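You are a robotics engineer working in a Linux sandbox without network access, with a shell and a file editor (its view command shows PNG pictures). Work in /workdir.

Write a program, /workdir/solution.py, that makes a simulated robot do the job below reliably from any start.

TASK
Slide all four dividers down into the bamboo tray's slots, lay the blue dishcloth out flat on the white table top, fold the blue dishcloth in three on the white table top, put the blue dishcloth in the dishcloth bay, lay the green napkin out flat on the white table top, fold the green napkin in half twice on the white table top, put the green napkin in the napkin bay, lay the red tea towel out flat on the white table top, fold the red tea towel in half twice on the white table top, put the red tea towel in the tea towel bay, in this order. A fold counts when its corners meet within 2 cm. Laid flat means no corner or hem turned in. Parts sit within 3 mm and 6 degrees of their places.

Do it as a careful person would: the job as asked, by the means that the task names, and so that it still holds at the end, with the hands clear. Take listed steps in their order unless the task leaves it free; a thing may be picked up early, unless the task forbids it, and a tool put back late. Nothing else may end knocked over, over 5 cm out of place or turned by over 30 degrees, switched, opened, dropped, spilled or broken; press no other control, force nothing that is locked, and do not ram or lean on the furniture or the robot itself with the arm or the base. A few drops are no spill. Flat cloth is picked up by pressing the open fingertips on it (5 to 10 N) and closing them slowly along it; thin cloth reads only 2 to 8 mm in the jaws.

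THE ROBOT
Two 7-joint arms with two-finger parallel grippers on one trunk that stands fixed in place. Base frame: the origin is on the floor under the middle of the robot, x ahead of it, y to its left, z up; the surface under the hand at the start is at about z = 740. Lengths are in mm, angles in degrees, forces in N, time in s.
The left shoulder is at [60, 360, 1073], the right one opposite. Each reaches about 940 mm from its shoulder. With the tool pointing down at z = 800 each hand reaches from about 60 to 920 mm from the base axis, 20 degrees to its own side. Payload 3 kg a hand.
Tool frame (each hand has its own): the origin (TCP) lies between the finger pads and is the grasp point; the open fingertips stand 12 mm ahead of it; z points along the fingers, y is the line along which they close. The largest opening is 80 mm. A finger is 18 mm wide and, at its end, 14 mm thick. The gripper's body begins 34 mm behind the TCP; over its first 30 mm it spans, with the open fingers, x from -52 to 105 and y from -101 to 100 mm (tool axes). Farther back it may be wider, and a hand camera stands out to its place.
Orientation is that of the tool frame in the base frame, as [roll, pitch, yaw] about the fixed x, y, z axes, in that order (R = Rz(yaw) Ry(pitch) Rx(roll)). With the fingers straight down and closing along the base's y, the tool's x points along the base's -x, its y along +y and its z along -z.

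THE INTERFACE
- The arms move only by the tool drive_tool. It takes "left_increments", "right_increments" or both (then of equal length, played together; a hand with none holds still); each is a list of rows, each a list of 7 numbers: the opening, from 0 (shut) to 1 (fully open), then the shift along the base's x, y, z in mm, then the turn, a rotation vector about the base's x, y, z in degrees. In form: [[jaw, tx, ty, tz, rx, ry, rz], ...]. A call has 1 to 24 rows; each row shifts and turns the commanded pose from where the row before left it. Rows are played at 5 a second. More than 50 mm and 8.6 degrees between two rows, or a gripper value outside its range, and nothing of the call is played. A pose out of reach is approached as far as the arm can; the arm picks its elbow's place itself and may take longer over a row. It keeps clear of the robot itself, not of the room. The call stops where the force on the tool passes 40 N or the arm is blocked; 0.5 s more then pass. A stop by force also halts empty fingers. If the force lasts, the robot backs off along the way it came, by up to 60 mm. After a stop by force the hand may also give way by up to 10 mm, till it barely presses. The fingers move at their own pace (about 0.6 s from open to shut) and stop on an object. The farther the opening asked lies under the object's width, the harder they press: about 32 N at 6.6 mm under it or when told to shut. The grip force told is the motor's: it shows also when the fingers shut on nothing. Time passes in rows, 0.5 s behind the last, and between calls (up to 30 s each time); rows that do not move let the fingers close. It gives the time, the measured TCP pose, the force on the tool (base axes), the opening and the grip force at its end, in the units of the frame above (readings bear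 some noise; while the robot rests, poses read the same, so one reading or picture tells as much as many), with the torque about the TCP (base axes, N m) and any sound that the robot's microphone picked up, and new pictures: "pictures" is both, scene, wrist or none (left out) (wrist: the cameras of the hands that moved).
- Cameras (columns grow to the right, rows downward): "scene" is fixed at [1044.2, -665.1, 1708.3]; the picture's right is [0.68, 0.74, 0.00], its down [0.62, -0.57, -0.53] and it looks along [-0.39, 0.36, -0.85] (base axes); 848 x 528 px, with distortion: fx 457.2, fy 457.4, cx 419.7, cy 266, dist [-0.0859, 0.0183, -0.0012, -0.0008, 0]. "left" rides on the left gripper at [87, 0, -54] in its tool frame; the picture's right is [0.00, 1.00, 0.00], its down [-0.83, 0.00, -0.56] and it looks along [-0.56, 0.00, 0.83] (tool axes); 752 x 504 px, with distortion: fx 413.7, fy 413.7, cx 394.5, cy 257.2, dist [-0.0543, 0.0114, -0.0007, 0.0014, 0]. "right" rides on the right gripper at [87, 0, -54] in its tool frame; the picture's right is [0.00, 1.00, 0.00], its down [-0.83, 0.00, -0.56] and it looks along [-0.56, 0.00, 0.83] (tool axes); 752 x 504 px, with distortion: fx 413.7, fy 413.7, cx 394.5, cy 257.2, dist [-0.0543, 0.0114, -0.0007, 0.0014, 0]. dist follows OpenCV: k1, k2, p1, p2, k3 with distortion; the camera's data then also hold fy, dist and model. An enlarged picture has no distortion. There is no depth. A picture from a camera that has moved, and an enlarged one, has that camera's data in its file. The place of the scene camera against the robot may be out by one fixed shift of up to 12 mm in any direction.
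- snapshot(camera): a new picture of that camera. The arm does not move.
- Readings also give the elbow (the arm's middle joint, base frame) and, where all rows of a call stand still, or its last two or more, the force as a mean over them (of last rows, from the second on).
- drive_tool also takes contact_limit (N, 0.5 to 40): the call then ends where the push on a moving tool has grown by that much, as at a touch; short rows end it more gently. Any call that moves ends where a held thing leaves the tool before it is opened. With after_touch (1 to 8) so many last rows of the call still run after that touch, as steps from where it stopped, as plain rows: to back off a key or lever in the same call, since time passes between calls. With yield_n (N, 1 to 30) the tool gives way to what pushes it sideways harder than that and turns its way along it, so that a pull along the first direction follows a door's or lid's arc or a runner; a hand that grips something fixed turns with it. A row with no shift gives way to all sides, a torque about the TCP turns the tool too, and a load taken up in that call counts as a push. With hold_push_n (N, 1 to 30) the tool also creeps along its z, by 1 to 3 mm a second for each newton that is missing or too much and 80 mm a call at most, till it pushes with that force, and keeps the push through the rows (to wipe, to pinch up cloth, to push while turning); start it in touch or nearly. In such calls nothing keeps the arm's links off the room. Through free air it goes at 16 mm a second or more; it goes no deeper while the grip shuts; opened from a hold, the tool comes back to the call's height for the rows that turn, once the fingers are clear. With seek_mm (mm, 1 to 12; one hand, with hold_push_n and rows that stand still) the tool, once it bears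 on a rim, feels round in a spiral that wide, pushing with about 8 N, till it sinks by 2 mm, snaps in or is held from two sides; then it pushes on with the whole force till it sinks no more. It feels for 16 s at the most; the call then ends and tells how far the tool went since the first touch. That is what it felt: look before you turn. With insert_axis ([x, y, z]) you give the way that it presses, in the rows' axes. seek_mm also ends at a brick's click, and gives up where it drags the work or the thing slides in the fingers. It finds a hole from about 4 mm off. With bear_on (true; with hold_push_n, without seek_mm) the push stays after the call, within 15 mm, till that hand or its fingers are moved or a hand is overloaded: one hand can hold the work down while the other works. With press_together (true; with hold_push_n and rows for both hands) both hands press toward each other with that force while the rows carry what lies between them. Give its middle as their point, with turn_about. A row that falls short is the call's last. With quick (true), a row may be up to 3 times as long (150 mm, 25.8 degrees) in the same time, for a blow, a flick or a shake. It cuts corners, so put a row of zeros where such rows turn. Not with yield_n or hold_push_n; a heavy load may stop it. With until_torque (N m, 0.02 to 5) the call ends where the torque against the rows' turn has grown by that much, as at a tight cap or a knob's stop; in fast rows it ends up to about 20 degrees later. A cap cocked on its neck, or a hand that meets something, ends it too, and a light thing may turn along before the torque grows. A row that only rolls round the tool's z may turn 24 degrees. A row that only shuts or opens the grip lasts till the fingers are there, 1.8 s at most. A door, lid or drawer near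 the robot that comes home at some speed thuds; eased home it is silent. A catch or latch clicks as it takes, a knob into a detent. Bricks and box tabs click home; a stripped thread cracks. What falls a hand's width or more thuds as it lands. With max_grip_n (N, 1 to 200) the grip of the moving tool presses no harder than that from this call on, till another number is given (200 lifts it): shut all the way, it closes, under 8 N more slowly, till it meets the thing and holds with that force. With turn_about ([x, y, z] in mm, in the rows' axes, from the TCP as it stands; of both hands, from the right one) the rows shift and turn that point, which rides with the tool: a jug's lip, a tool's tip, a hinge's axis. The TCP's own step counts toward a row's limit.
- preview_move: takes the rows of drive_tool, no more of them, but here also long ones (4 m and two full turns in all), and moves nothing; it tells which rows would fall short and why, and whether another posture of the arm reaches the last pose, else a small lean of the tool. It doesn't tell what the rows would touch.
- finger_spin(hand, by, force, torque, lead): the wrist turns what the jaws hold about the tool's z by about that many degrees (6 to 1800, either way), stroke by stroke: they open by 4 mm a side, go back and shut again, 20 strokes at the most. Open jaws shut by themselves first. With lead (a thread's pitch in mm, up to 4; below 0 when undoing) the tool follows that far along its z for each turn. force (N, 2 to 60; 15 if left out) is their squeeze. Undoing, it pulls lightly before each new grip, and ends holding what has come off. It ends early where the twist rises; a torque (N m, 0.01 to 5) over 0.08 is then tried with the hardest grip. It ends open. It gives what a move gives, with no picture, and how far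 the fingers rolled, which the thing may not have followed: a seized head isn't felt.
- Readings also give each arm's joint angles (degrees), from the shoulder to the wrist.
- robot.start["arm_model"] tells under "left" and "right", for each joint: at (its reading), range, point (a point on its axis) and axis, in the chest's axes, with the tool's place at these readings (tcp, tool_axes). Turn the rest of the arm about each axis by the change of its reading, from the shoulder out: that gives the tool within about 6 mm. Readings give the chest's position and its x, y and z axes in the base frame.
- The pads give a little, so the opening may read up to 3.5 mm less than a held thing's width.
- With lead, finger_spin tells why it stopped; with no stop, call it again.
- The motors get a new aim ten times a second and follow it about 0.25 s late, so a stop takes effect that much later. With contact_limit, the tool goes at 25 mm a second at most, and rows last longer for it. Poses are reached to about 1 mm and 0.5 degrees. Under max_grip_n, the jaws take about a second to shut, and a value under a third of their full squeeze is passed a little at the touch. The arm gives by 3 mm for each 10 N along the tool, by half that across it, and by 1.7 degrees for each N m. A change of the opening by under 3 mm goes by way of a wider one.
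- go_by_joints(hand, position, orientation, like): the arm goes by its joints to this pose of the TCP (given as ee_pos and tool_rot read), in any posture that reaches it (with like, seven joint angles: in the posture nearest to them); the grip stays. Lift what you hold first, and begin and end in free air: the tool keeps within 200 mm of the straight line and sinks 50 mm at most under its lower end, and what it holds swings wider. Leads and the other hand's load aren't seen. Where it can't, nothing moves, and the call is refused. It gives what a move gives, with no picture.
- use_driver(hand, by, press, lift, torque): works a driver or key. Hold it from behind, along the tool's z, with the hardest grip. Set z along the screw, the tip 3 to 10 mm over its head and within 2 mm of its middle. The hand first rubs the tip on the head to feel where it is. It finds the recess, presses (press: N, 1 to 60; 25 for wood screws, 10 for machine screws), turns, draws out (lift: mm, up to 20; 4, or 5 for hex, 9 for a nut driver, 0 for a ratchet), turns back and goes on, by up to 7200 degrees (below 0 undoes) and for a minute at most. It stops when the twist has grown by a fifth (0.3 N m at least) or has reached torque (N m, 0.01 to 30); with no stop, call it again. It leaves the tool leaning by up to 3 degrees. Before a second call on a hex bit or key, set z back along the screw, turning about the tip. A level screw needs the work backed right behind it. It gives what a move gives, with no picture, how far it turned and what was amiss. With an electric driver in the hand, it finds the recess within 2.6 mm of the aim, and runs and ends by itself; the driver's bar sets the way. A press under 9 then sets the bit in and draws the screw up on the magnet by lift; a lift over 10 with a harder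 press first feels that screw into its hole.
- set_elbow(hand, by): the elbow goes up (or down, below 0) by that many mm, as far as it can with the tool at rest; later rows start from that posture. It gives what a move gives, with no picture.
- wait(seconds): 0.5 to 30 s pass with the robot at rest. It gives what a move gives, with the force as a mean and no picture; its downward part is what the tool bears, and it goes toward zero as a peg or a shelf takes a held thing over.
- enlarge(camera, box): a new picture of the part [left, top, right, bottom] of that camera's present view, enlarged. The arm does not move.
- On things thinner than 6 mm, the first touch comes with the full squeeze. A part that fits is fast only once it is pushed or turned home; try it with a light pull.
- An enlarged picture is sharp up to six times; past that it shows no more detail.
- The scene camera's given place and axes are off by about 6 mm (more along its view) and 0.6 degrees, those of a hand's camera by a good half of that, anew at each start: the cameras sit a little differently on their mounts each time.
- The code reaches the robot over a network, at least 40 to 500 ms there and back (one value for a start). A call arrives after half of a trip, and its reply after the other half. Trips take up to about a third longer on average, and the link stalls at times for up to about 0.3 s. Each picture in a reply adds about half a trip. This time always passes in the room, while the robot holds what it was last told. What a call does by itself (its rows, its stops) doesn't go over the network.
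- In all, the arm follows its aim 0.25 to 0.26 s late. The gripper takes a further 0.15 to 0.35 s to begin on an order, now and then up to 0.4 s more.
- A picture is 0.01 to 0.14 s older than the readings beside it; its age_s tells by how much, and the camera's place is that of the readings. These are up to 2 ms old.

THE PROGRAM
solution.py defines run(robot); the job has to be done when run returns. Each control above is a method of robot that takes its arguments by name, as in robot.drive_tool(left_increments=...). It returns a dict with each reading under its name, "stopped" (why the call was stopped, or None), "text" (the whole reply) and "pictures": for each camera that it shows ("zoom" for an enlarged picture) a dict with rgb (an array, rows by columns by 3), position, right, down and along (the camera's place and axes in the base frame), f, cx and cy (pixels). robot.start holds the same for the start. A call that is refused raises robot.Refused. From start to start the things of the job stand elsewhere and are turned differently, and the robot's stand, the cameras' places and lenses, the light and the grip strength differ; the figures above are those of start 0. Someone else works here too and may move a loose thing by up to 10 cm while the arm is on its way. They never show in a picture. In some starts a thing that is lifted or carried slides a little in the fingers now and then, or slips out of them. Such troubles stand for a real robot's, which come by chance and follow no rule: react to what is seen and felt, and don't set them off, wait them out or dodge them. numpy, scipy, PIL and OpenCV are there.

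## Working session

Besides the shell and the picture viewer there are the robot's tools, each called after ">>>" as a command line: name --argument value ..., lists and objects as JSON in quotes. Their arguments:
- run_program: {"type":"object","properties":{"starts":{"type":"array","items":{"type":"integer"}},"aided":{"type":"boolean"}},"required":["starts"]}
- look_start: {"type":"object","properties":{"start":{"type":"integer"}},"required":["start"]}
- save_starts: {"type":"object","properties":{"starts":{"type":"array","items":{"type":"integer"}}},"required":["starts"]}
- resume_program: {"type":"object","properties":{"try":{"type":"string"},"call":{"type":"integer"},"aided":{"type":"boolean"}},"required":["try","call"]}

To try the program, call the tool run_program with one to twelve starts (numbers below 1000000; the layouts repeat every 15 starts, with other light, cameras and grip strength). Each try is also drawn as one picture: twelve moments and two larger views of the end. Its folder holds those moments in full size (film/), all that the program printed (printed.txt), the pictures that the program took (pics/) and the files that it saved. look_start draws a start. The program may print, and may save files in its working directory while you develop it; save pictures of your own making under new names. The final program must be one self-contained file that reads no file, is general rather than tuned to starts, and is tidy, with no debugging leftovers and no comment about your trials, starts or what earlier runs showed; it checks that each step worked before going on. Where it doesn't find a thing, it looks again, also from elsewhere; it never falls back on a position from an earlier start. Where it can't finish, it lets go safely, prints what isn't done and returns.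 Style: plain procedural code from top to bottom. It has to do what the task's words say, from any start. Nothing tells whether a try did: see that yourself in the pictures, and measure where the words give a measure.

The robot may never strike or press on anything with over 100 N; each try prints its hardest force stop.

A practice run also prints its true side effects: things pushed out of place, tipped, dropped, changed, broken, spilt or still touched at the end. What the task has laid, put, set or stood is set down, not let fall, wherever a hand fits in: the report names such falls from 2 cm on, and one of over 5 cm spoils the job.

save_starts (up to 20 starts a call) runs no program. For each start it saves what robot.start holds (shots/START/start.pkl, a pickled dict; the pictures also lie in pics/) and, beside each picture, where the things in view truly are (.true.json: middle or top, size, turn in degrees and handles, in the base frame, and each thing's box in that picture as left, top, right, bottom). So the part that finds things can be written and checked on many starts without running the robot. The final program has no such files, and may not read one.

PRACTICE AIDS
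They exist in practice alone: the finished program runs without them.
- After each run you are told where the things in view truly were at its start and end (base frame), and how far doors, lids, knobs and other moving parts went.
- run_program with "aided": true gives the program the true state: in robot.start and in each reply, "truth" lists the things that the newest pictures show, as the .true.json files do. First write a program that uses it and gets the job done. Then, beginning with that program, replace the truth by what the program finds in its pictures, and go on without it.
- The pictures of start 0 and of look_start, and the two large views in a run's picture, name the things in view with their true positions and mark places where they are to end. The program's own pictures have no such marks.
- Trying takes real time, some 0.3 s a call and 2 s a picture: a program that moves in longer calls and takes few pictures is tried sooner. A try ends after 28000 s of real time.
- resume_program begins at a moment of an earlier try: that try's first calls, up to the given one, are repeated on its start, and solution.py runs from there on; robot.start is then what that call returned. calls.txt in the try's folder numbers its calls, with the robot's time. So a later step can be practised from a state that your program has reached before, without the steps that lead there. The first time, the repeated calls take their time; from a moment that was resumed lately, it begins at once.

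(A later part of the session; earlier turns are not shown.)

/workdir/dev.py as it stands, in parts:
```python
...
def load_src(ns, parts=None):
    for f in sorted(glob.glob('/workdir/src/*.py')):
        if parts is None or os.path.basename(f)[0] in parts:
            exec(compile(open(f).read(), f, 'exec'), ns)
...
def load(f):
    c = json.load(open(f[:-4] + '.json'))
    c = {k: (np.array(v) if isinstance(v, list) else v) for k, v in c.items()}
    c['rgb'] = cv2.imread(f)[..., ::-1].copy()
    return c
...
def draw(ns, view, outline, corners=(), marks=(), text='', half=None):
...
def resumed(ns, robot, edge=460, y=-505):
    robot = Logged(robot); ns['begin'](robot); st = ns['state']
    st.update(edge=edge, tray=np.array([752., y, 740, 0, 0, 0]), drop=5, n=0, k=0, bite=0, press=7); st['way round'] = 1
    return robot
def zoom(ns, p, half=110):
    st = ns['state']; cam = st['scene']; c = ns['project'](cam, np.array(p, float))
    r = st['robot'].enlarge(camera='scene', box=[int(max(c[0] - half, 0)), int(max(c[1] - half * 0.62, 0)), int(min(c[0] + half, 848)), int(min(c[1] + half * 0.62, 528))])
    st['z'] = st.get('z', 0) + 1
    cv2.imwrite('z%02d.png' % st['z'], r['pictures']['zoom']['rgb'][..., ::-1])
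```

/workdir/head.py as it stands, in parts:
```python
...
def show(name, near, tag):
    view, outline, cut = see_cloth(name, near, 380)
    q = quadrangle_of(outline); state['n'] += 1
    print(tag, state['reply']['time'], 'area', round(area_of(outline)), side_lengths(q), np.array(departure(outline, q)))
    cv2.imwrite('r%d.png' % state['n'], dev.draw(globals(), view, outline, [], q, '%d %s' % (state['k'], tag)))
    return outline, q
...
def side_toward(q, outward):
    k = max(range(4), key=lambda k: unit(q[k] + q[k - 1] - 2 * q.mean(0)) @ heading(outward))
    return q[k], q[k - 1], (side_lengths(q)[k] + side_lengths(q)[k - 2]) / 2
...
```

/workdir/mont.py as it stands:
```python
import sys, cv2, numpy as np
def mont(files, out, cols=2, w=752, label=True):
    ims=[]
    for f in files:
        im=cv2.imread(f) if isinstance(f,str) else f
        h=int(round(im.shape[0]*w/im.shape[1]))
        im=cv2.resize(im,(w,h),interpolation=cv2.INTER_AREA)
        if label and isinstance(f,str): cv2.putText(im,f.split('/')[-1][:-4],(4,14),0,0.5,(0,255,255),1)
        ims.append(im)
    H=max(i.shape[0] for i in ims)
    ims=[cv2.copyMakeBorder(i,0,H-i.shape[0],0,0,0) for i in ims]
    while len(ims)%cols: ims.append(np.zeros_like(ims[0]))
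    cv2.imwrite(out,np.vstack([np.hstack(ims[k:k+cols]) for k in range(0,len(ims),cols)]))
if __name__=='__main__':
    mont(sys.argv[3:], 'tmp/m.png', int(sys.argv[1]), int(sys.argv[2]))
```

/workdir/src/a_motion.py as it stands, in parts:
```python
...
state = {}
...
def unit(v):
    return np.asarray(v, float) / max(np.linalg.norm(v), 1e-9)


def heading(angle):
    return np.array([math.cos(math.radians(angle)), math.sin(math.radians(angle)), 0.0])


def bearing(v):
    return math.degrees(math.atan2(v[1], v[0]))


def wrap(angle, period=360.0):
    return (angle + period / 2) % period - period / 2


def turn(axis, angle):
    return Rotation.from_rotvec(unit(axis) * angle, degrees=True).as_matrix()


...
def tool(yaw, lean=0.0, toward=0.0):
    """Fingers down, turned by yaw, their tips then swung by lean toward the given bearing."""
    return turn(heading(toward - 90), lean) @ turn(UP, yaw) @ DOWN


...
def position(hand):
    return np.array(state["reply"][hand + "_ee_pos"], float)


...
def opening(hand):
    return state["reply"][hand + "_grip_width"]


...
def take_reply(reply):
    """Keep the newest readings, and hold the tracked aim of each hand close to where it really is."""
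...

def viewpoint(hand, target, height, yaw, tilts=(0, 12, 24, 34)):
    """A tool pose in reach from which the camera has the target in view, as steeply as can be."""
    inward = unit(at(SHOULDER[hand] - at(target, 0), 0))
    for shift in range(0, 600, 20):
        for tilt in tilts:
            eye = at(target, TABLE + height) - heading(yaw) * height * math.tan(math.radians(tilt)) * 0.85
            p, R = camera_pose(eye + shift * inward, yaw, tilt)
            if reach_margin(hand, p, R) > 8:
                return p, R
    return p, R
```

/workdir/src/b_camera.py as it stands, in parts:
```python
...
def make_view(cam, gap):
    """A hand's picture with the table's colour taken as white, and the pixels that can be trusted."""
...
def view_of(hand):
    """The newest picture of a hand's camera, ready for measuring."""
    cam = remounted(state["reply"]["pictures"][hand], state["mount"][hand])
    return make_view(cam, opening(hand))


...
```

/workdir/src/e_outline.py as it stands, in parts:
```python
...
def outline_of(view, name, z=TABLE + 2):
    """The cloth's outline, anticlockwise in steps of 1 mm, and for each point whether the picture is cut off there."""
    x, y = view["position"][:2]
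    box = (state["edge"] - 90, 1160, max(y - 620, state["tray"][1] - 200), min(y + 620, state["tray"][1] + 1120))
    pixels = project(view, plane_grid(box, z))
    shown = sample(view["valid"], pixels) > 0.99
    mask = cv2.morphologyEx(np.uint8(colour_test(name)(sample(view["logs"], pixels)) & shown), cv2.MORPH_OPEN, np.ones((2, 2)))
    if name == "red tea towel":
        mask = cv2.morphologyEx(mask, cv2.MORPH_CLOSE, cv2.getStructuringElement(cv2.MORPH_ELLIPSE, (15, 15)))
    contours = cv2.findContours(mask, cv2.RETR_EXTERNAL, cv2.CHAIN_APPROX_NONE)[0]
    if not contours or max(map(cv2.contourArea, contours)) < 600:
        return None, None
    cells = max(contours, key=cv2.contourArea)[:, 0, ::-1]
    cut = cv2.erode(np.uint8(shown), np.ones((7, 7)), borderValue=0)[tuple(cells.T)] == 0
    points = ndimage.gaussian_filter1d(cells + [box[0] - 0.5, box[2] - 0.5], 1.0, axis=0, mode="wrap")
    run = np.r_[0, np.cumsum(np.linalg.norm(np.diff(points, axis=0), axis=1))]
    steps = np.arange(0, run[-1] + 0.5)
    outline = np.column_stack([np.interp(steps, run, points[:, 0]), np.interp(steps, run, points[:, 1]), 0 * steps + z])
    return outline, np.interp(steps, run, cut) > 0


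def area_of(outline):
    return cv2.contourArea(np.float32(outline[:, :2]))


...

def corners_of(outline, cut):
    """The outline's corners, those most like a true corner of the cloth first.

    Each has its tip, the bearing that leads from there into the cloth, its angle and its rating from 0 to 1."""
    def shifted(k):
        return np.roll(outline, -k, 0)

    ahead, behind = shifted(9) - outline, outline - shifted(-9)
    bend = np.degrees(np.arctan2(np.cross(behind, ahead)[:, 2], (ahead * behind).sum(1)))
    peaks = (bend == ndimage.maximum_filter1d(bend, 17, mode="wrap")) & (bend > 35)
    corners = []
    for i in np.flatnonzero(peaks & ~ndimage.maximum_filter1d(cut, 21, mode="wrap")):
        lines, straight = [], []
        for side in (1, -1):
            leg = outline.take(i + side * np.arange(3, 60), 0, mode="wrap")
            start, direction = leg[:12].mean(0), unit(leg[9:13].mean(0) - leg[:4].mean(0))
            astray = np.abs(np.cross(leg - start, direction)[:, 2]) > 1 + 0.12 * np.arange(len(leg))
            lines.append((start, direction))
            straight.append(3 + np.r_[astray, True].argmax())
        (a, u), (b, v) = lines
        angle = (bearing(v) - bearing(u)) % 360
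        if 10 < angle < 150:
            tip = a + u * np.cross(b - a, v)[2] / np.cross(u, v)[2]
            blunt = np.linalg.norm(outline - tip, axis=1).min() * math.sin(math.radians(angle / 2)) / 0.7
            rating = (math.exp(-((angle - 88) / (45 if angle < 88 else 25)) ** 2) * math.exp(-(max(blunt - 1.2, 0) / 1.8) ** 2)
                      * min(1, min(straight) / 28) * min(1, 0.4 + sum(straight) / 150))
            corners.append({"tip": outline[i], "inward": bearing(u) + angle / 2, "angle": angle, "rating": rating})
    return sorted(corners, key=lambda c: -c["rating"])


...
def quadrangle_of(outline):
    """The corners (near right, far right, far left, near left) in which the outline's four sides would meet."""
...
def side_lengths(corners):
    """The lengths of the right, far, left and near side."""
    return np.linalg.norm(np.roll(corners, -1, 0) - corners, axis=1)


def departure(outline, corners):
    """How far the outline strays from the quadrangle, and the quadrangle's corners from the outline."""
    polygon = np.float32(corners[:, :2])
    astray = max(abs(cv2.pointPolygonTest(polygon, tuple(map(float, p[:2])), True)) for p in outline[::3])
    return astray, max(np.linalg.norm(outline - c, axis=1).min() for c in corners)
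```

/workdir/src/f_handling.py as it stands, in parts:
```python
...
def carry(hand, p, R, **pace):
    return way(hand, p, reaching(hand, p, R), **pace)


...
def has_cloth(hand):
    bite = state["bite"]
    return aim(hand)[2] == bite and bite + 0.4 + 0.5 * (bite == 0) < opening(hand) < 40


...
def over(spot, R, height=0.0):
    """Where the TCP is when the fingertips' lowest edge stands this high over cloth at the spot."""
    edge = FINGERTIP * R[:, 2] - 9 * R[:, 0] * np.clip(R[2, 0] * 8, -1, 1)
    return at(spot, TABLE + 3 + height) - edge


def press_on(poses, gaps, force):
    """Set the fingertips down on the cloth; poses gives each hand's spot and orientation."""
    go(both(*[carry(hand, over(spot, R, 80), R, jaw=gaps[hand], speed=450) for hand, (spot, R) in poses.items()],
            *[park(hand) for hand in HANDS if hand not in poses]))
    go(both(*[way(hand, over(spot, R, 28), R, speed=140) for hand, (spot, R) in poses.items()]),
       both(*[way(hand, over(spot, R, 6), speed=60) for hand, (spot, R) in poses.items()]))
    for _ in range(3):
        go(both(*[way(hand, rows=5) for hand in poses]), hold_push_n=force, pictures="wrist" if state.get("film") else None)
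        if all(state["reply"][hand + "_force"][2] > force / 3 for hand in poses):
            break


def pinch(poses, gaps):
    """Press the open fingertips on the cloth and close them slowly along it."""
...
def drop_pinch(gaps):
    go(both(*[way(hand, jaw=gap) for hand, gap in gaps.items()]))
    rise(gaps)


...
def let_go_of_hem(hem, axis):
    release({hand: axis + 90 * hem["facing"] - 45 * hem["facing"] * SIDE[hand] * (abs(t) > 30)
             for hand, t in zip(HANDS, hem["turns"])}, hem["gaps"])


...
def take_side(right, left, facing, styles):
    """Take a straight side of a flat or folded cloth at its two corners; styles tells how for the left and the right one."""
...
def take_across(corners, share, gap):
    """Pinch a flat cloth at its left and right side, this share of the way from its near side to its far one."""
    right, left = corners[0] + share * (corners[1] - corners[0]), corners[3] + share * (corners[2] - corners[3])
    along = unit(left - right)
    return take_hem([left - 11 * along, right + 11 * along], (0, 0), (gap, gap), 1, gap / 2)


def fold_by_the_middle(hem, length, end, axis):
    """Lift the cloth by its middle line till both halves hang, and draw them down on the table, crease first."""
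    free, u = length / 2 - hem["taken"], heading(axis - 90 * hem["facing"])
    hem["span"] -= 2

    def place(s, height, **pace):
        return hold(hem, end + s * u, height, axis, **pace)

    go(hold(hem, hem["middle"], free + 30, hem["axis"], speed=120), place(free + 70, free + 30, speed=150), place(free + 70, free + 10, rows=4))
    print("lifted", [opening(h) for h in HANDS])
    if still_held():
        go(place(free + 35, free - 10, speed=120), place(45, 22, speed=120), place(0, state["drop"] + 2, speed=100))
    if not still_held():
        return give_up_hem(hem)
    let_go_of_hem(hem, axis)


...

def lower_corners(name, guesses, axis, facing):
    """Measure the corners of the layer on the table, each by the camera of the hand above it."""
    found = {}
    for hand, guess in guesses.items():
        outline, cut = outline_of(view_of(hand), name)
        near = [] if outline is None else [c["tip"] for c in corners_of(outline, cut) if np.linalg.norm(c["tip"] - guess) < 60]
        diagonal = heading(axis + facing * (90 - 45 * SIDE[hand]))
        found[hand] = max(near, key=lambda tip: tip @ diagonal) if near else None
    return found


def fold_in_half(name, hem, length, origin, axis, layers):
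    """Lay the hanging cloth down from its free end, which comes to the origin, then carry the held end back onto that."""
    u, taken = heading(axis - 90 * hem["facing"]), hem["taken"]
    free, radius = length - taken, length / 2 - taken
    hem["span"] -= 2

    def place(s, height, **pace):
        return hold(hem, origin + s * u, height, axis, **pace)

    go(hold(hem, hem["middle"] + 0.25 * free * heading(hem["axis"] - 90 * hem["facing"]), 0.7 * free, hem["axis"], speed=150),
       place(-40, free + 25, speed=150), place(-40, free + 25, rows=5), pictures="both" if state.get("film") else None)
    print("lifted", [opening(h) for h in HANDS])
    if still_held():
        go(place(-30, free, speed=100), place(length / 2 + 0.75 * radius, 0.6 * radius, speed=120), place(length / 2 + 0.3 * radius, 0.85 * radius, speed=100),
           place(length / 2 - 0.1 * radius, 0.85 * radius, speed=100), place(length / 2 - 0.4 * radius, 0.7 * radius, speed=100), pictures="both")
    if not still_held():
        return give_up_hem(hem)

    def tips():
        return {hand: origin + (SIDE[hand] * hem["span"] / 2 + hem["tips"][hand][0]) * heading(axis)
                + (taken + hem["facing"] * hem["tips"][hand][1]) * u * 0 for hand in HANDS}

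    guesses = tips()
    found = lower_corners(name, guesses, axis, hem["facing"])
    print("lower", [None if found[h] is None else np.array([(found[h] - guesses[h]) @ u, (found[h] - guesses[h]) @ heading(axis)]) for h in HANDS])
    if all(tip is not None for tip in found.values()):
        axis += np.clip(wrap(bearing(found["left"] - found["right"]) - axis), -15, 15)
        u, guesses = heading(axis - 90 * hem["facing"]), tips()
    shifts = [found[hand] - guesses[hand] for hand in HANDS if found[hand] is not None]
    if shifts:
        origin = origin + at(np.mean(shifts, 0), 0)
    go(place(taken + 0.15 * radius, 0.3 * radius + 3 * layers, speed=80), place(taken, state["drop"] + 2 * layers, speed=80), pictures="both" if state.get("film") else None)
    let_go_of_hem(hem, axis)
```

View /workdir/tmp/m.png

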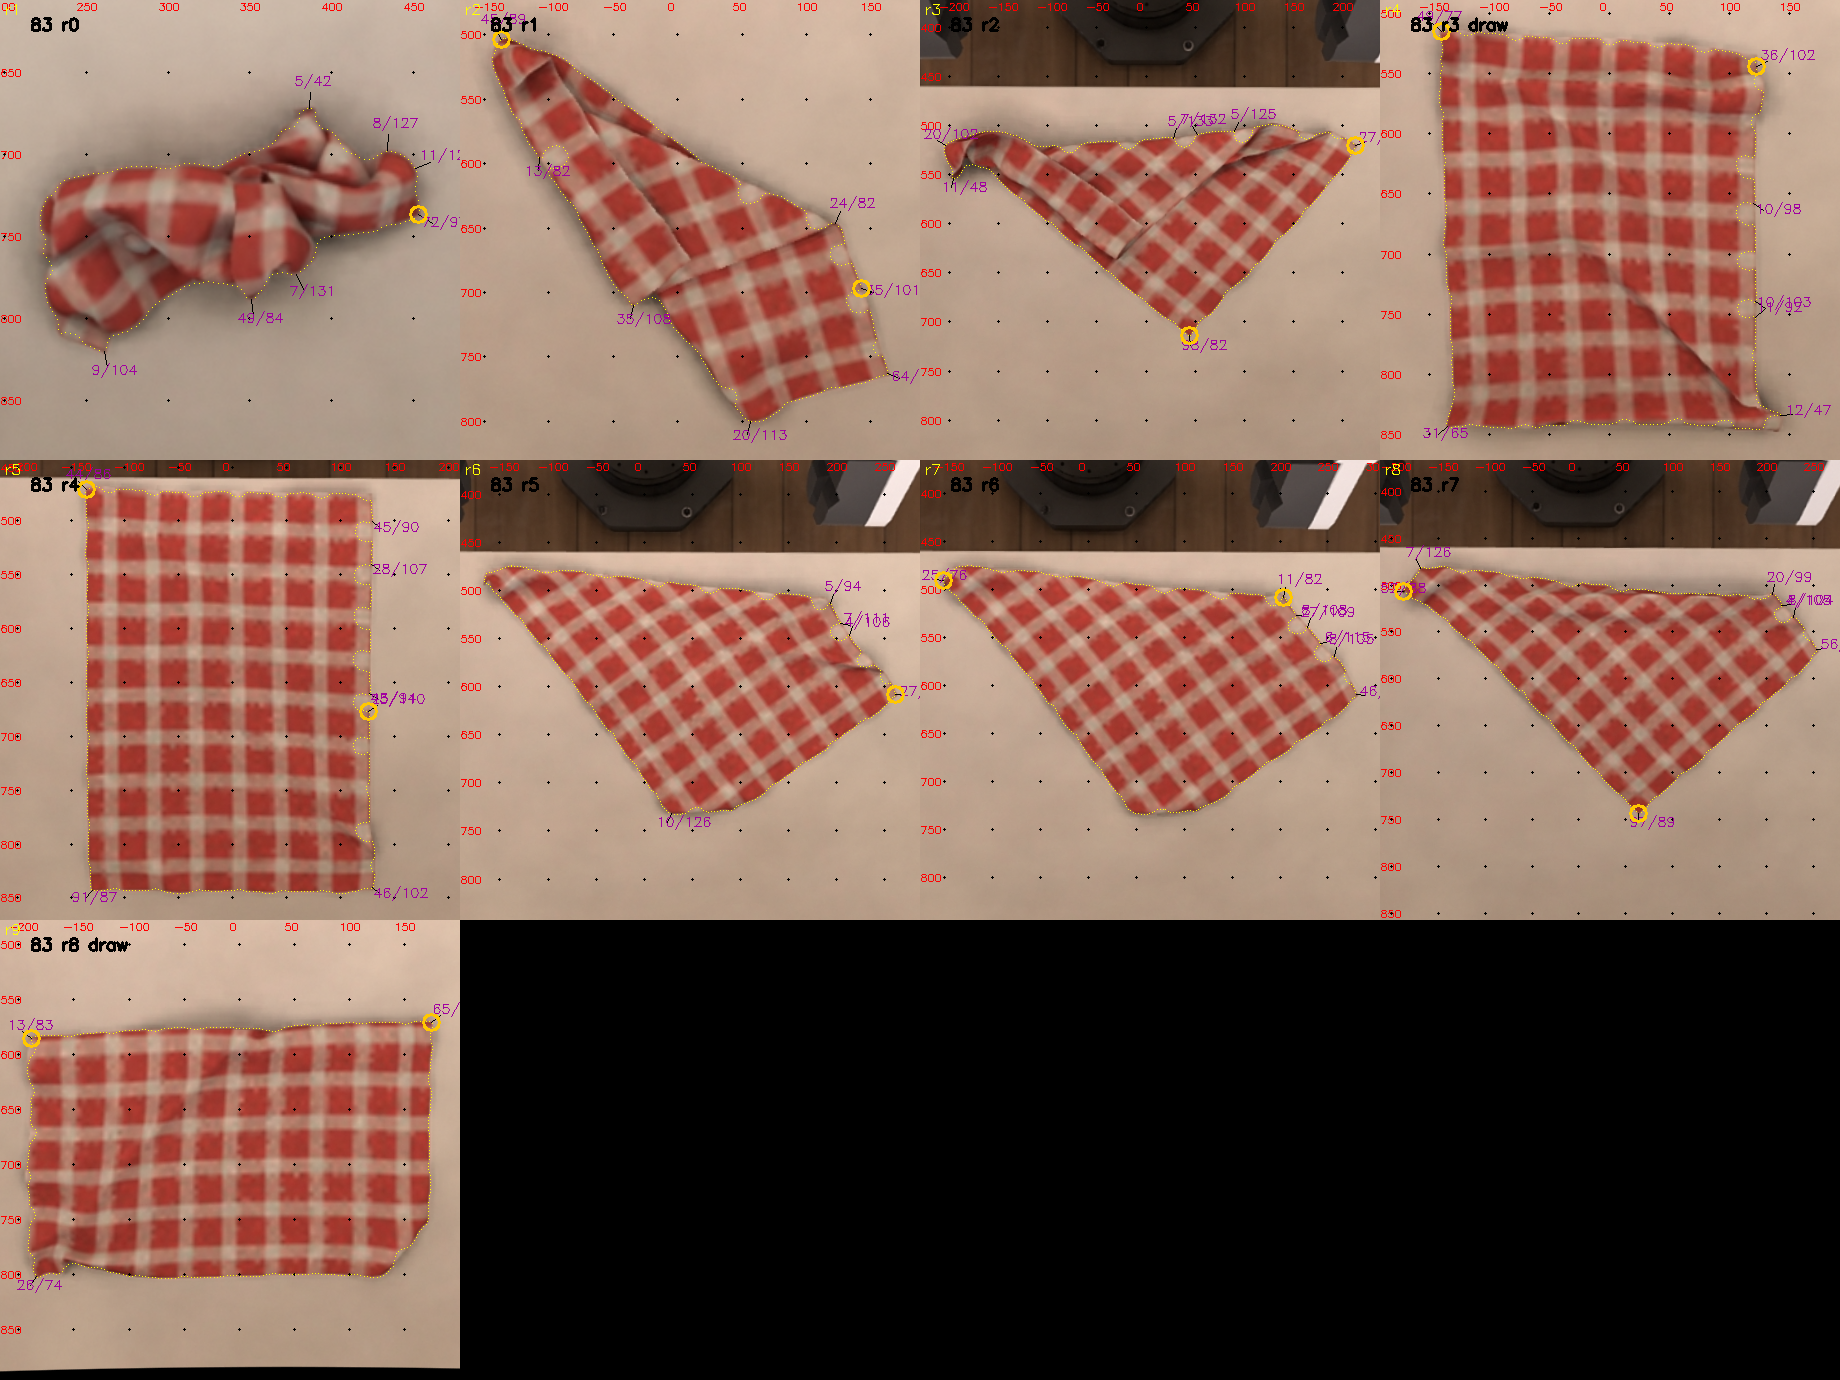

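```bash
cd /workdir; python3 - <<'EOF'
s=open('src/e_outline.py').read()
s=s.replace("cv2.MORPH_ELLIPSE, (15, 15)","cv2.MORPH_ELLIPSE, (45, 45)")
open('src/e_outline.py','w').write(s)
s=open('src/a_motion.py').read()
s=s.replace('''def viewpoint(''','''def unwind(hand):
    """Bring an arm whose shoulder has wound itself round back to its plain posture; the hand has to be in free air."""
    if abs(state["reply"][hand + "_joint angles"][2]) > 60:
        print("unwind", hand, state["reply"][hand + "_joint angles"])
        try:
            take_reply(state["robot"].go_by_joints(hand=hand, position=[630, 340 if hand == "left" else -340, 1010],
                                                   orientation=[180, 0, 180], like=[0, 10, 0, 115, 0, 55, 0]))
        except state["robot"].Refused:
            pass


def viewpoint(''')
open('src/a_motion.py','w').write(s)
s=open('src/f_handling.py').read()
s=s.replace('''    """Set the fingertips down on the cloth; poses gives each hand's spot and orientation."""
''','''    """Set the fingertips down on the cloth; poses gives each hand's spot and orientation."""
    for hand in poses:
        unwind(hand)
''')
open('src/f_handling.py','w').write(s)
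EOF
cat > t6.py <<'EOF'
import dev, glob, cv2, numpy as np, re
ns={}; dev.load_src(ns); globals().update(ns)
state.update(edge=460, tray=np.array([752,-505,740,0,0,0.]))
ims=[]
for k in (74,77,80,83):
    fs=sorted(glob.glob('runs/015_start%d/pics/*.png'%k))
    got=[]
    for f in fs:
        if 'scene' in f: continue
        cam=dev.load(f)
        if cam['along'][2]>-0.9 or cam['position'][2]<1150 or abs(cam['position'][1])>300: continue
        v=make_view(cam,80); o,cut=outline_of(v,'red tea towel')
        if o is None or cut.any() or area_of(o)<25000: continue
        q=quadrangle_of(o)
        got.append(dev.draw(ns,v,o,corners_of(o,cut),[],'%d %s %.2f %s'%(k,f[-12:-9],area_of(o)/260/370,np.round(departure(o,q)))))
    ims+=got[:5]
from mont import mont
mont(ims,'tmp/m.png',5,380)
EOF
python3 t6.py
```

```text
(no output)
```

View /workdir/tmp/m.png

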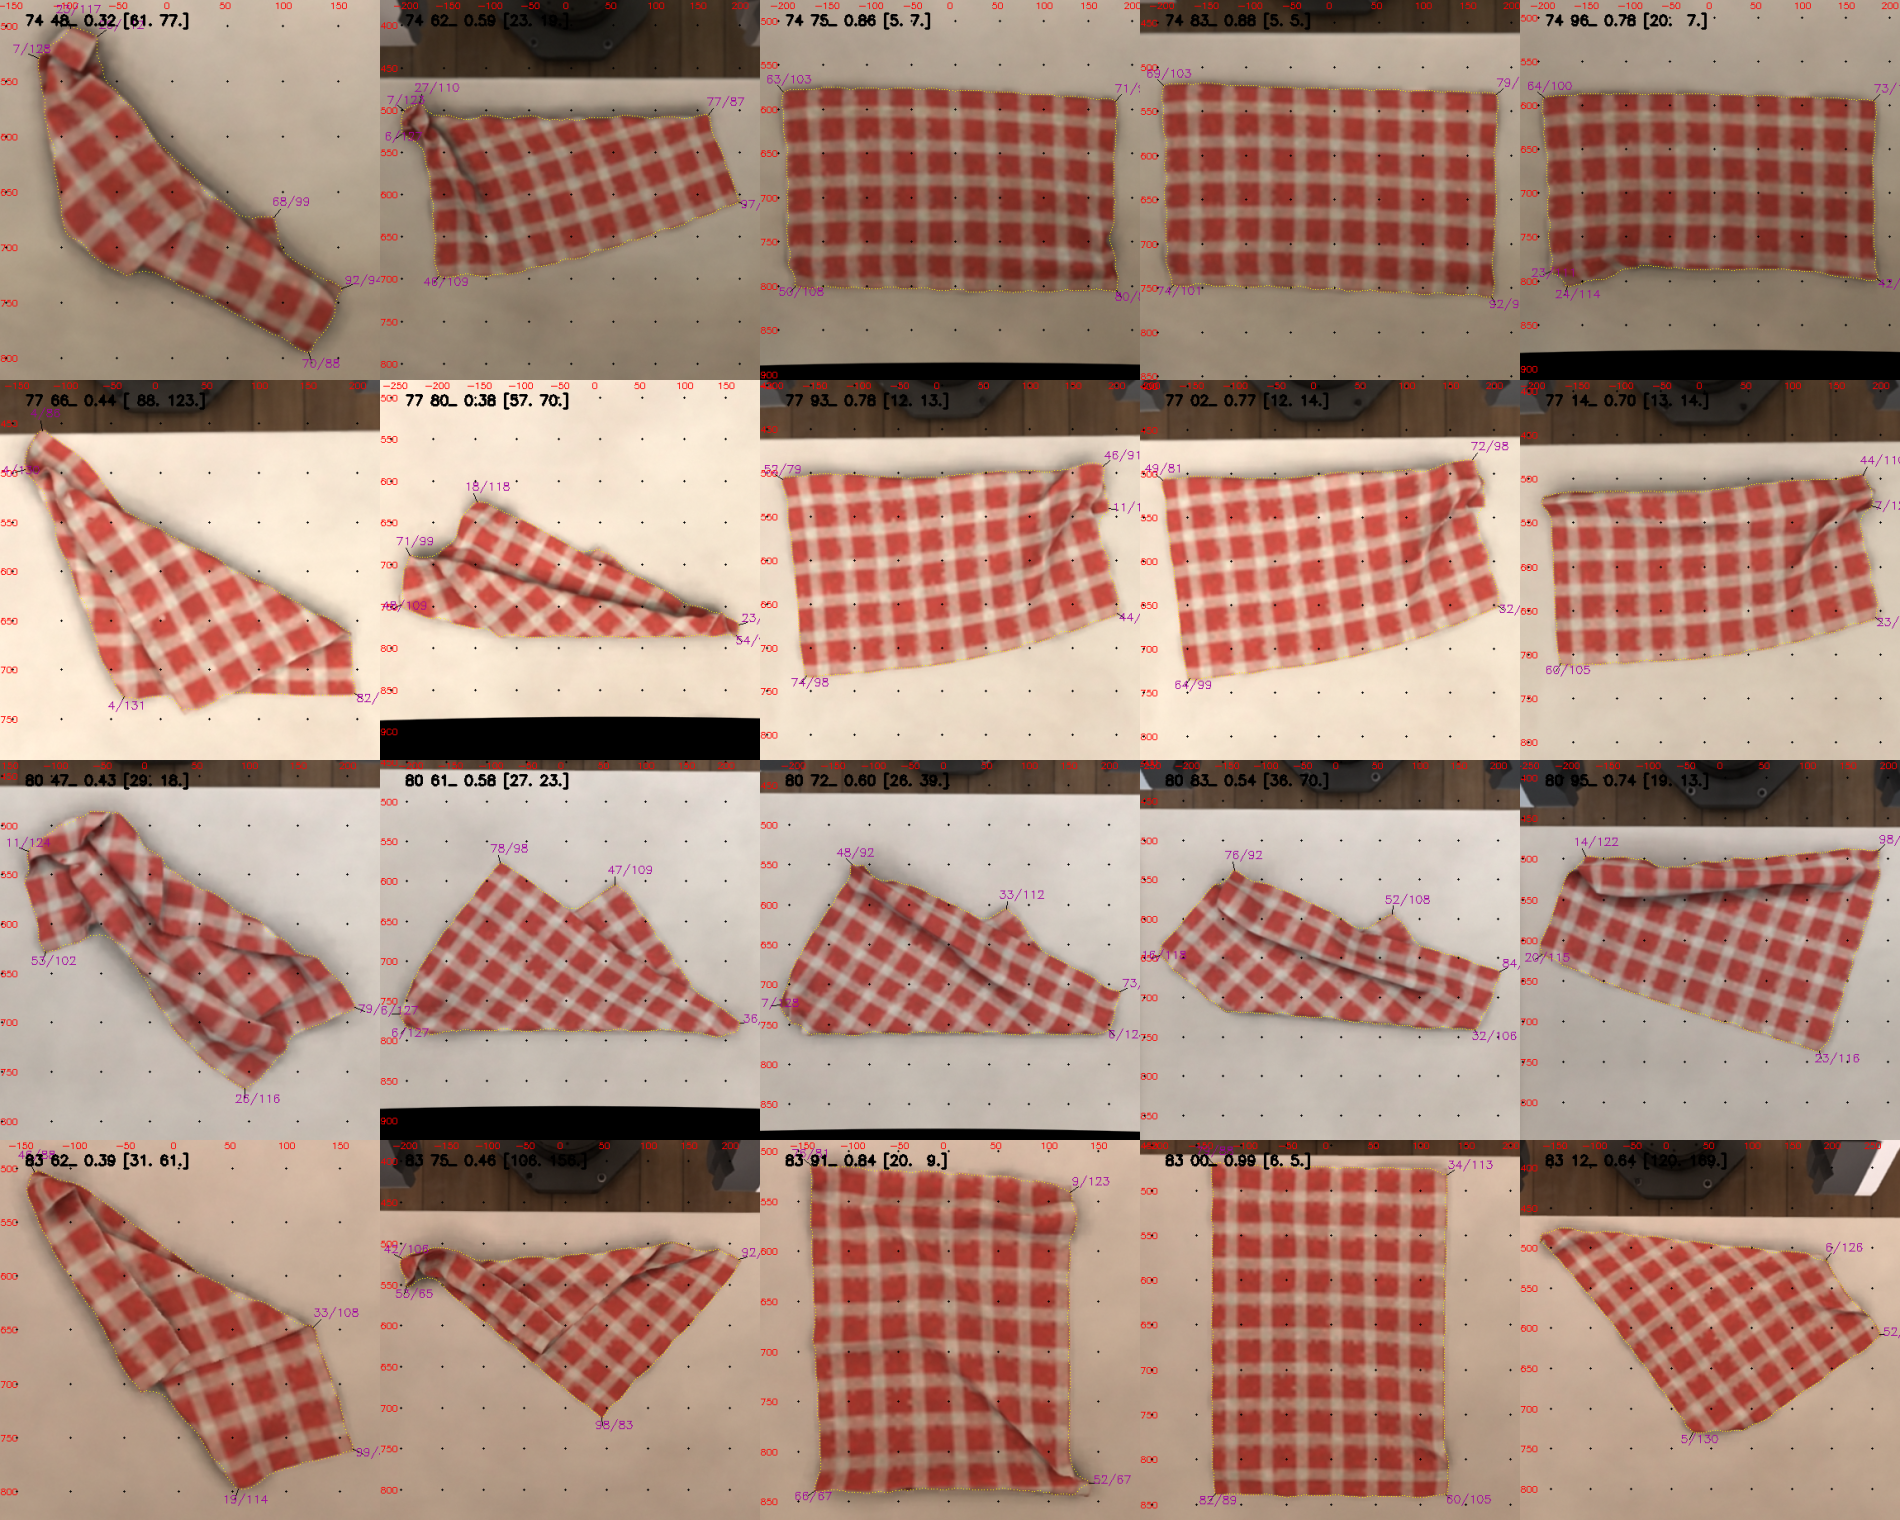

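```bash
cd /workdir; cat src/d_dividers.py | sed -n 1,140p
```

```text
# ---------------------------------------------------------------- putting the dividers in

GRIP_HEIGHT = 36.0
CARRY_HEIGHT = TABLE + TRAY_RIM + GRIP_HEIGHT + 22


def survey():
    """Find the table's edge and the tray, and learn how the right camera sits on its mount."""
    views, pose = [], None
    for target, tilt in (((700, -480), 24), ((620, -300), 0), ((620, -650), 0)):
        if pose is None:
            views.append(look("right", target, 500, 0, park("left"), tilts=(tilt,)))
            state["edge"] = table_edge(views)
            pose = None if state["edge"] is None else search_tray(views)
    for _ in range(3):
        if pose is None:
            return False
        views = [look("right", pose[:2] + [20, 0], 420, 170),
                 look("right", pose[:2] + [0, 20], 420, 90),
                 look("right", pose[:2] + [-100, 20], 300, 50, tilts=(34,)),
                 look("right", pose[:2] + [-110, 0], 380, 0, tilts=(20,))]
        pose = search_tray(views[1:2])
        if pose is not None:
            pose = fit_outline(views[1:2], TRAY, pose, (16, 6))[0]
            pose, points, mount = fit_outline(views, TRAY, pose, (14, 8, 4, 2), calibrate=True)
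            views = [remounted(v, mount) for v in views]
            if all(len(fit_outline([v], TRAY, pose, (2,), free=[])[1]) > 30 for v in views):
                break
    else:
        return False
    state["mount"]["right"] = mount
    state["edge"] = table_edge(views) or state["edge"]
    state["tray"] = pose
    labels = [placed(pose, [[(side * x + dx, y, TRAY_FLOOR) for y in range(-44, 45, 2)]
                            for x in BAYS.values() for dx in (-5, 0, 5)]) for side in (1, -1)]
    lettering = [np.abs(np.diff(sample(views[1]["logs"], project(views[1], p))[..., 0], 2)).mean() for p in labels]
    state["way round"] = 1 if lettering[0] > lettering[1] else -1
    print("calibrated", pose, len(points), mount, lettering, state["edge"])
    return True


def locate_tray():
    """Measure the tray's pose anew; gives the picture, or None where the tray isn't found."""
    for height, yaw in ((420, 90), (480, 150), (500, 30)):
        view = look("right", state["tray"][:2] + [0, 20], height, yaw)
        pose, points, _ = fit_outline([view], tray_shape(), state["tray"], (10, 4, 2))
        if not tray_is_pinned(points):
            pose = search_tray([view])
            if pose is None:
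                continue
            pose, points, _ = fit_outline([view], tray_shape(), pose, (24, 10, 4, 2))
        if tray_is_pinned(points):
            state["tray"] = pose
            print("tray", pose[[0, 1, 3]], len(points))
            return view
    return None


def slot_place(n, tray=None):
    return placed(state["tray"] if tray is None else tray, [slot_offset(n), 0, 0])


def holds(hand, width):
    return abs(opening(hand) - width) < 4


def let_go_of_wood(hand="right", gap=28):
    go(way(hand, jaw=gap), way(hand, at(aim(hand)[0], max(aim(hand)[0][2], CARRY_HEIGHT) + 10), speed=200))


def slide_tray(goal):
    """Slide the tray over the table to a pose, by the seated divider that is best in reach."""
    def ease(n):
        ends = [slot_place(n, pose) + (TRAY_RIM + 30) * UP for pose in (state["tray"], goal)]
        return min(0, *[reach_margin("right", p, DOWN) for p in ends]) - abs(slot_offset(n)) / 50

    n = max(state["filled"], key=ease)
    grip, R = slot_place(n) + (TRAY_FLOOR + GRIP_HEIGHT - 4) * UP, tool(state["tray"][3] + 90)
    go(way("right", at(grip, CARRY_HEIGHT), R, 36, speed=450))
    if not go(way("right", grip + 25 * UP), way("right", grip, speed=60))["stopped"]:
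        go(way("right", jaw=0))
        if holds("right", DIVIDER_THICKNESS):
            go(way("right", at(slot_place(n, goal), grip[2]), tool(goal[3] + 90), speed=110))
            state["tray"] = goal.copy()
    let_go_of_wood()


def finger_room(p, R, gap, others):
    """How far the open fingers stay from the tray and from the other dividers."""
    points = [(x, side * (gap / 2 + y), z) for x in (-9, 9) for side in (-1, 1)
              for y, z in ((0, 12), (7, 12), (14, 12), (7, 4), (14, 4), (14, -4), (19, -11), (24, -18), (12, -18), (30, -28))]
    things = [(tray_shape(), state["tray"])] + [(DIVIDER, other) for other in others]
    return min(distance_to(shape, pose, p + np.array(points) @ R.T).min() for shape, pose in things)


def free_spot(views, others):
    """The pose in which a divider could stand clear of everything, where both hands reach it."""
    box = (state["edge"] + 15, 800, state["tray"][1] + 100, state["tray"][1] + 700)
    grid = plane_grid(box, TABLE + 20, 5.0)
    free = (table_map(views, box, TABLE, 5.0, lambda logs: is_table(logs) | is_walnut(logs)) > 0.4) & ~inside_tray(grid, 5)
    for other in others:
        free &= distance_to(DIVIDER, other, grid) > 3
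    room = 5 * ndimage.distance_transform_edt(np.pad(ndimage.binary_closing(free, iterations=1), 1))[1:-1, 1:-1]
    far = np.maximum(np.linalg.norm(grid[..., :2] + [0, 55] - SHOULDER["left"][:2], axis=-1) - 740, 0)
    best = (-np.inf, None)
    for yaw in range(60, 121, 3):
        line = np.zeros((61, 61), bool)
        line[tuple(np.int32(np.outer(heading(yaw)[:2], np.arange(-30, 31)) + 30.5))] = True
        score = np.minimum(ndimage.minimum_filter(room, footprint=line, mode="constant"), 55) - far / 3 - abs(yaw - 90) / 8
        if score.max() > best[0]:
            best = (score.max(), np.r_[grid.reshape(-1, 3)[score.argmax()], yaw, 0, 0])
    return best[1]


def stand_divider_down(hand, spot, R):
    """Stand the held divider on the table with the fingers over this spot, pressed level, and let go."""
    height = max(aim(hand)[0][2], CARRY_HEIGHT + 20)
    go(way(hand, at(aim(hand)[0], height), speed=120), way(hand, at(spot, height), R, speed=200))
    if holds(hand, DIVIDER_THICKNESS):
        go(way(hand, at(spot, TABLE + 75), speed=120))
        go(way(hand, at(spot, TABLE + 14), speed=25), contact_limit=8)
    let_go_of_wood(hand, 24)


def fetch_divider(pose):
    """Draw a divider that stands beyond upright reach nearer, with the hand leaning out to it."""
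    yaw = pose[3] % 180
    choices = [(lean, along) for lean in range(0, 23, 2) for along in sorted(range(-120, 121, 20), key=abs)]
    choices.sort(key=lambda c: c[0] + abs(c[1]) / 12)
    margins = [reach_margin("right", placed(pose, [along, 0, 13]), tool(yaw, lean, yaw - 90)) for lean, along in choices]
    lean, along = choices[int(np.argmax(np.minimum(margins, 1)))]
    grip, R = placed(pose, [along, 0, 13]), tool(yaw, lean, yaw - 90)
    print("fetch", pose[[0, 1, 3]], lean, along)
    go(way("right", grip - 80 * R[:, 2] - 15 * heading(yaw - 90), R, 44, speed=450))
    if not go(way("right", grip - 25 * R[:, 2]), way("right", grip, speed=100))["stopped"]:
        go(way("right", jaw=0))
        if holds("right", DIVIDER_THICKNESS):
            nearer = grip + [min(720 - pose[0], -60), 10, 1]
```

```bash
cd /workdir; python3 - <<'EOF'
s=open('src/e_outline.py').read()
s=s.replace('''def corners_of(outline, cut):''','''def corners_of(outline, cut, span=12):''')
s=s.replace("start, direction = leg[:12].mean(0), unit(leg[9:13].mean(0) - leg[:4].mean(0))","start, direction = leg[:span].mean(0), unit(leg[span - 3:span + 1].mean(0) - leg[:4].mean(0))")
s=s.replace("> 1 + 0.12 * np.arange(len(leg))","> span / 12 + 0.12 * np.arange(len(leg))")
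s=s.replace("(max(blunt - 1.2, 0) / 1.8)","(max(blunt - span / 10, 0) / 1.8)")
open('src/e_outline.py','w').write(s)
s=open('src/f_handling.py').read()
s=s.replace('''    bite = state["bite"]
    return aim(hand)[2] == bite and bite + 0.4 + 0.5 * (bite == 0) < opening(hand) < 40
''','''    bite = state["bite"]
    return aim(hand)[2] == bite and opening(hand) < 40 and (state["reply"][hand + "_finger_force"] > 1 if bite else opening(hand) > 0.9)
''')
s+='''

def carry_to_bay(corners, k, depth, centre, along, floor):
    """Take a folded cloth astride its corner k and lay it down round the centre, its long sides along the bearing."""
    tip, hand = corners[k], "right"
    legs = [corners[(k + 1) % 4] - tip, corners[k - 1] - tip]
    inward = bearing(unit(legs[0]) + unit(legs[1]))
    spot, diagonal, gap = tip + depth * heading(inward), corners[k - 2] - tip, 2 * depth + 26
    lengths = np.linalg.norm(legs, axis=1)
    period = 90 if np.ptp(lengths) < 20 else 180
    least = wrap(along - bearing(legs[lengths.argmax()]), period)

    def cost(choice):
        yaw, spin = choice
        return max(abs(yaw - 60), abs(yaw + spin - 60)) + 200 * (heading(bearing(diagonal) + spin)[0] < 0)

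    yaw, spin = min(((wrap(inward + flip - 60) + 60, least + n * period) for flip in (0, 180) for n in range(-2, 3)), key=cost)
    if not pinch({hand: (spot, tool(yaw))}, {hand: gap}):
        return drop_pinch({hand: gap})
    turned = turn(UP, spin)
    end, u = at(centre + turned @ (spot - corners.mean(0)), TABLE), turned @ unit(corners[k - 2] - spot)
    free, R = np.linalg.norm(corners[k - 2] - spot), tool(yaw + spin)

    def place(s, height, **pace):
        return carry(hand, over(end + s * u, R, floor - TABLE + height), R, **pace)

    go(carry(hand, over(spot + 0.3 * (corners[k - 2] - spot), tool(yaw), 0.75 * free), tool(yaw), speed=120),
       carry(hand, over(spot + 0.5 * (corners[k - 2] - spot), tool(yaw), free + 70), tool(yaw), speed=120),
       place(free, free + 70, speed=200), place(free, free + 70, rows=4))
    state["watch"]("hung")
    if has_cloth(hand):
        go(place(free, free - 5, speed=120))
        state["watch"]("touch")
        go(place(free / 2, free / 2 - 10, speed=100))
        state["watch"]("half")
        go(place(35, 25, speed=100), place(0, 8, speed=80))
    state["watch"]("down")
    drop_pinch({hand: 34})
'''
open('src/f_handling.py','w').write(s)
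s=open('dev.py').read()
s=s.replace("bite=0, press=7)","bite=0, press=7, watch=lambda tag: None)")
open('dev.py','w').write(s)
EOF
cat >> head.py <<'EOF'
def watcher(half=120):
    state['scene'] = state['robot'].snapshot(camera='scene')['pictures']['scene']
    def watch(tag):
        hs = [h for h in HANDS if aim(h)[2] < 5] or ['right']
        p = np.mean([position(h) for h in hs], 0); p[2] = (p[2] + TABLE) / 2
        dev.zoom(globals(), p, half); print('watch', tag, state['z'], [(opening(h), state['reply'][h + '_finger_force']) for h in hs])
    state['watch'] = watch
EOF
cat > res4.py <<'EOF'
exec(open('/workdir/head.py').read())
def run(robot):
    robot = dev.resumed(globals(), robot); name = 'green napkin'; state.update(bite=1.8, press=6); watcher()
    unwind('left'); robot.wait(seconds=10)
    outline, q = show(name, np.array([650, 0, TABLE]), 'start')
    q[0] = q[1] + q[3] - q[2]
    L = side_lengths(q); length = (L[0] + L[2]) / 2
    hem = take_across(q, 1 / 2, 42)
    if not hem: return
    x = state['edge'] + 50 + 0.355 * hem['span']
    fold_by_the_middle(hem, length, np.array([x + 15, -60, TABLE]), 135)
    outline, q = show(name, np.array([x + 40, -20, TABLE]), 'fold1')
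    right, left, length = side_toward(q, 135)
    hem = take_side(right, left, 1, [('astride', 20, 66), ('diagonal', 30, 42)])
    if not hem: return
    fold_in_half(name, hem, length, np.array([state['edge'] + 110, -20, TABLE]), 90, 2)
    outline, q = show(name, np.array([640, -20, TABLE]), 'fold2')
    carry_to_bay(q, 0, 24, np.array([680, -150, TABLE]), 90, TABLE)
    show(name, np.array([680, -150, TABLE]), 'moved')
EOF
python3 - <<'EOF'
s=open('/workdir/src/f_handling.py').read()
s=s.replace('''    print("lifted", [opening(h) for h in HANDS])
''','''    state["watch"]("lifted")
''')
s=s.replace('''    guesses = tips()
    found =''','''    guesses = tips()
    views = {h: view_of(h) for h in HANDS}
    state["watch"]("over")
    found =''').replace("lower_corners(name, guesses, axis, hem[\"facing\"])\n    print","lower_corners(name, views, guesses, axis, hem[\"facing\"])\n    print").replace("def lower_corners(name, guesses,","def lower_corners(name, views, guesses,").replace("outline_of(view_of(hand), name)\n        near","outline_of(views[hand], name)\n        near")
s=s.replace('''pictures="both" if state.get("film") else None)
    let_go_of_hem(hem, axis)''','''pictures="both" if state.get("film") else None)
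    state["watch"]("down")
    let_go_of_hem(hem, axis)''')
open('/workdir/src/f_handling.py','w').write(s)
EOF
cp res4.py solution.py; cd tmp/x; python3 -c "exec(open('/workdir/solution.py').read())" && echo ok
```

```text
ok
```

>>> resume_program --try "runs/016_start82" --call 56

```text
start 82: the program ran to its end; ended at 183 s after 10 calls; force stops 0; side effects: none; picture: runs/020_start82/film.png
truly, at the start (base frame, mm): tray divider middle [542.0, -163.0, 760.0], turned -100.0 degrees; tray divider middle [637.0, -81.0, 760.0], turned -93.0 degrees; tray divider middle [835.0, -141.0, 760.0], turned -89.0 degrees; tray divider middle [715.0, -115.0, 760.0], turned -91.0 degrees; blue dishcloth middle [554.0, 134.0, 755.0]; white table top top [820.0, -150.0, 740.0], turned -90.0 degrees; dishcloth bay top [575.0, -505.0, 745.0], turned -90.0 degrees; green napkin middle [803.0, 166.0, 759.0]; napkin bay top [725.0, -505.0, 745.0], turned -90.0 degrees; red tea towel middle [648.0, 387.0, 761.0]; tea towel bay top [902.0, -505.0, 745.0], turned -90.0 degrees; bamboo drawer tray middle [752.0, -505.0, 763.0], turned -90.0 degrees
truly, at the end (base frame, mm): tray divider middle [565.0, -718.0, 772.0], turned 178.0 degrees; tray divider middle [573.0, -695.0, 771.0], turned 178.0 degrees; tray divider middle [575.0, -674.0, 761.0], turned 179.0 degrees; blue dishcloth middle [795.0, -543.0, 770.0]; white table top top [820.0, -150.0, 740.0], turned -90.0 degrees; green napkin middle [666.0, -5.0, 742.0]; napkin bay top [726.0, -505.0, 745.0], turned -90.0 degrees; red tea towel middle [648.0, 387.0, 761.0]; tea towel bay top [902.0, -505.0, 745.0], turned -90.0 degrees; bamboo drawer tray middle [752.0, -505.0, 763.0],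 turned -90.0 degrees
```

```bash
cd /workdir; R=$(ls -d runs/* | tail -1); cat $R/notes.txt | cut -c1-300; rm -f tmp/m.png; python3 mont.py 4 460 $R/r?.png $R/z*.png
```

```text
[3] start 165.8 area 61153 [239.6  244.85 251.87 258.93] [17.07 24.59]
[3] unwind left [58.3, -68.8, -60.7, 145.4, -54.4, 87.9, 28.7]
[8] pinch [42, 42] 0 [753.7   7.2 753.6   6.8] [753.8   7.3   2.1   2.  753.6   4.4   1.8  23.8] 3.9[ WARN:0@0.026] global loadsave.cpp:275 findDecoder imread_('runs/020_start82/z*.png'): can't open/read file: check file path/integrity
Traceback (most recent call last):
  File "/workdir/mont.py", line 15, in <module>
    mont(sys.argv[3:], 'tmp/m.png', int(sys.argv[1]), int(sys.argv[2]))
    ~~~~^^^^^^^^^^^^^^^^^^^^^^^^^^^^^^^^^^^^^^^^^^^^^^^^^^^^^^^^^^^^^^^
  File "/workdir/mont.py", line 6, in mont
    h=int(round(im.shape[0]*w/im.shape[1]))
                ^^^^^^^^
AttributeError: 'NoneType' object has no attribute 'shape'
```

View /workdir/tmp/m.png

```text
The path /workdir/tmp/m.png does not exist. Please provide a valid path.
```

```bash
cd /workdir; sed -i 's/return aim(hand)\[2\] == bite and opening/return aim(hand)[2] < bite + 0.1 and opening/; s/"_finger_force"\] > 1 if bite/"_finger_force"] > 0.7 if bite/' src/f_handling.py; sed -i 's/bite=1.8/bite=2.05/' res4.py; cp res4.py solution.py; cat > last.sh <<'EOF'
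#!/bin/bash
# last.sh COLS WIDTH globs... : notes and montage of the newest run
cd /workdir; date; R=$(ls -d runs/* | tail -1); echo $R; cut -c1-260 $R/notes.txt; rm -f tmp/m.png
C=$1; W=$2; shift; shift; F=""; for g in "$@"; do F="$F $(ls $R/$g 2>/dev/null)"; done; python3 mont.py $C $W $F
EOF
chmod +x last.sh
```

```text
(no output)
```

>>> resume_program --try "runs/016_start82" --call 56

```text
start 82: the program ran to its end; ended at 186 s after 11 calls; force stops 0; side effects: none; picture: runs/021_start82/film.png
truly, at the start (base frame, mm): tray divider middle [542.0, -163.0, 760.0], turned -100.0 degrees; tray divider middle [637.0, -81.0, 760.0], turned -93.0 degrees; tray divider middle [835.0, -141.0, 760.0], turned -89.0 degrees; tray divider middle [715.0, -115.0, 760.0], turned -91.0 degrees; blue dishcloth middle [554.0, 134.0, 755.0]; white table top top [820.0, -150.0, 740.0], turned -90.0 degrees; dishcloth bay top [575.0, -505.0, 745.0], turned -90.0 degrees; green napkin middle [803.0, 166.0, 759.0]; napkin bay top [725.0, -505.0, 745.0], turned -90.0 degrees; red tea towel middle [648.0, 387.0, 761.0]; tea towel bay top [902.0, -505.0, 745.0], turned -90.0 degrees; bamboo drawer tray middle [752.0, -505.0, 763.0], turned -90.0 degrees
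truly, at the end (base frame, mm): tray divider middle [565.0, -718.0, 772.0], turned 178.0 degrees; tray divider middle [573.0, -695.0, 771.0], turned 178.0 degrees; tray divider middle [575.0, -674.0, 761.0], turned 179.0 degrees; blue dishcloth middle [795.0, -543.0, 770.0]; white table top top [820.0, -150.0, 740.0], turned -90.0 degrees; green napkin middle [663.0, -6.0, 742.0]; napkin bay top [726.0, -505.0, 745.0], turned -90.0 degrees; red tea towel middle [648.0, 387.0, 761.0]; tea towel bay top [902.0, -505.0, 745.0], turned -90.0 degrees; bamboo drawer tray middle [752.0, -505.0, 763.0], turned -90.0 degrees
```

```bash
cd /workdir; ./last.sh 4 460 'r?.png' 'z*.png'
```

```text
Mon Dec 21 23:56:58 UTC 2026
runs/021_start82
[3] start 165.8 area 61153 [239.6  244.85 251.87 258.93] [17.07 24.59]
[3] unwind left [58.3, -68.8, -60.7, 145.4, -54.4, 87.9, 28.7]
[9] pinch [42, 42] 1 [753.7   6.7 753.5   7.8] [753.6   8.1   2.6   0.6 753.7   8.    2.5   1.6] 5.6
```

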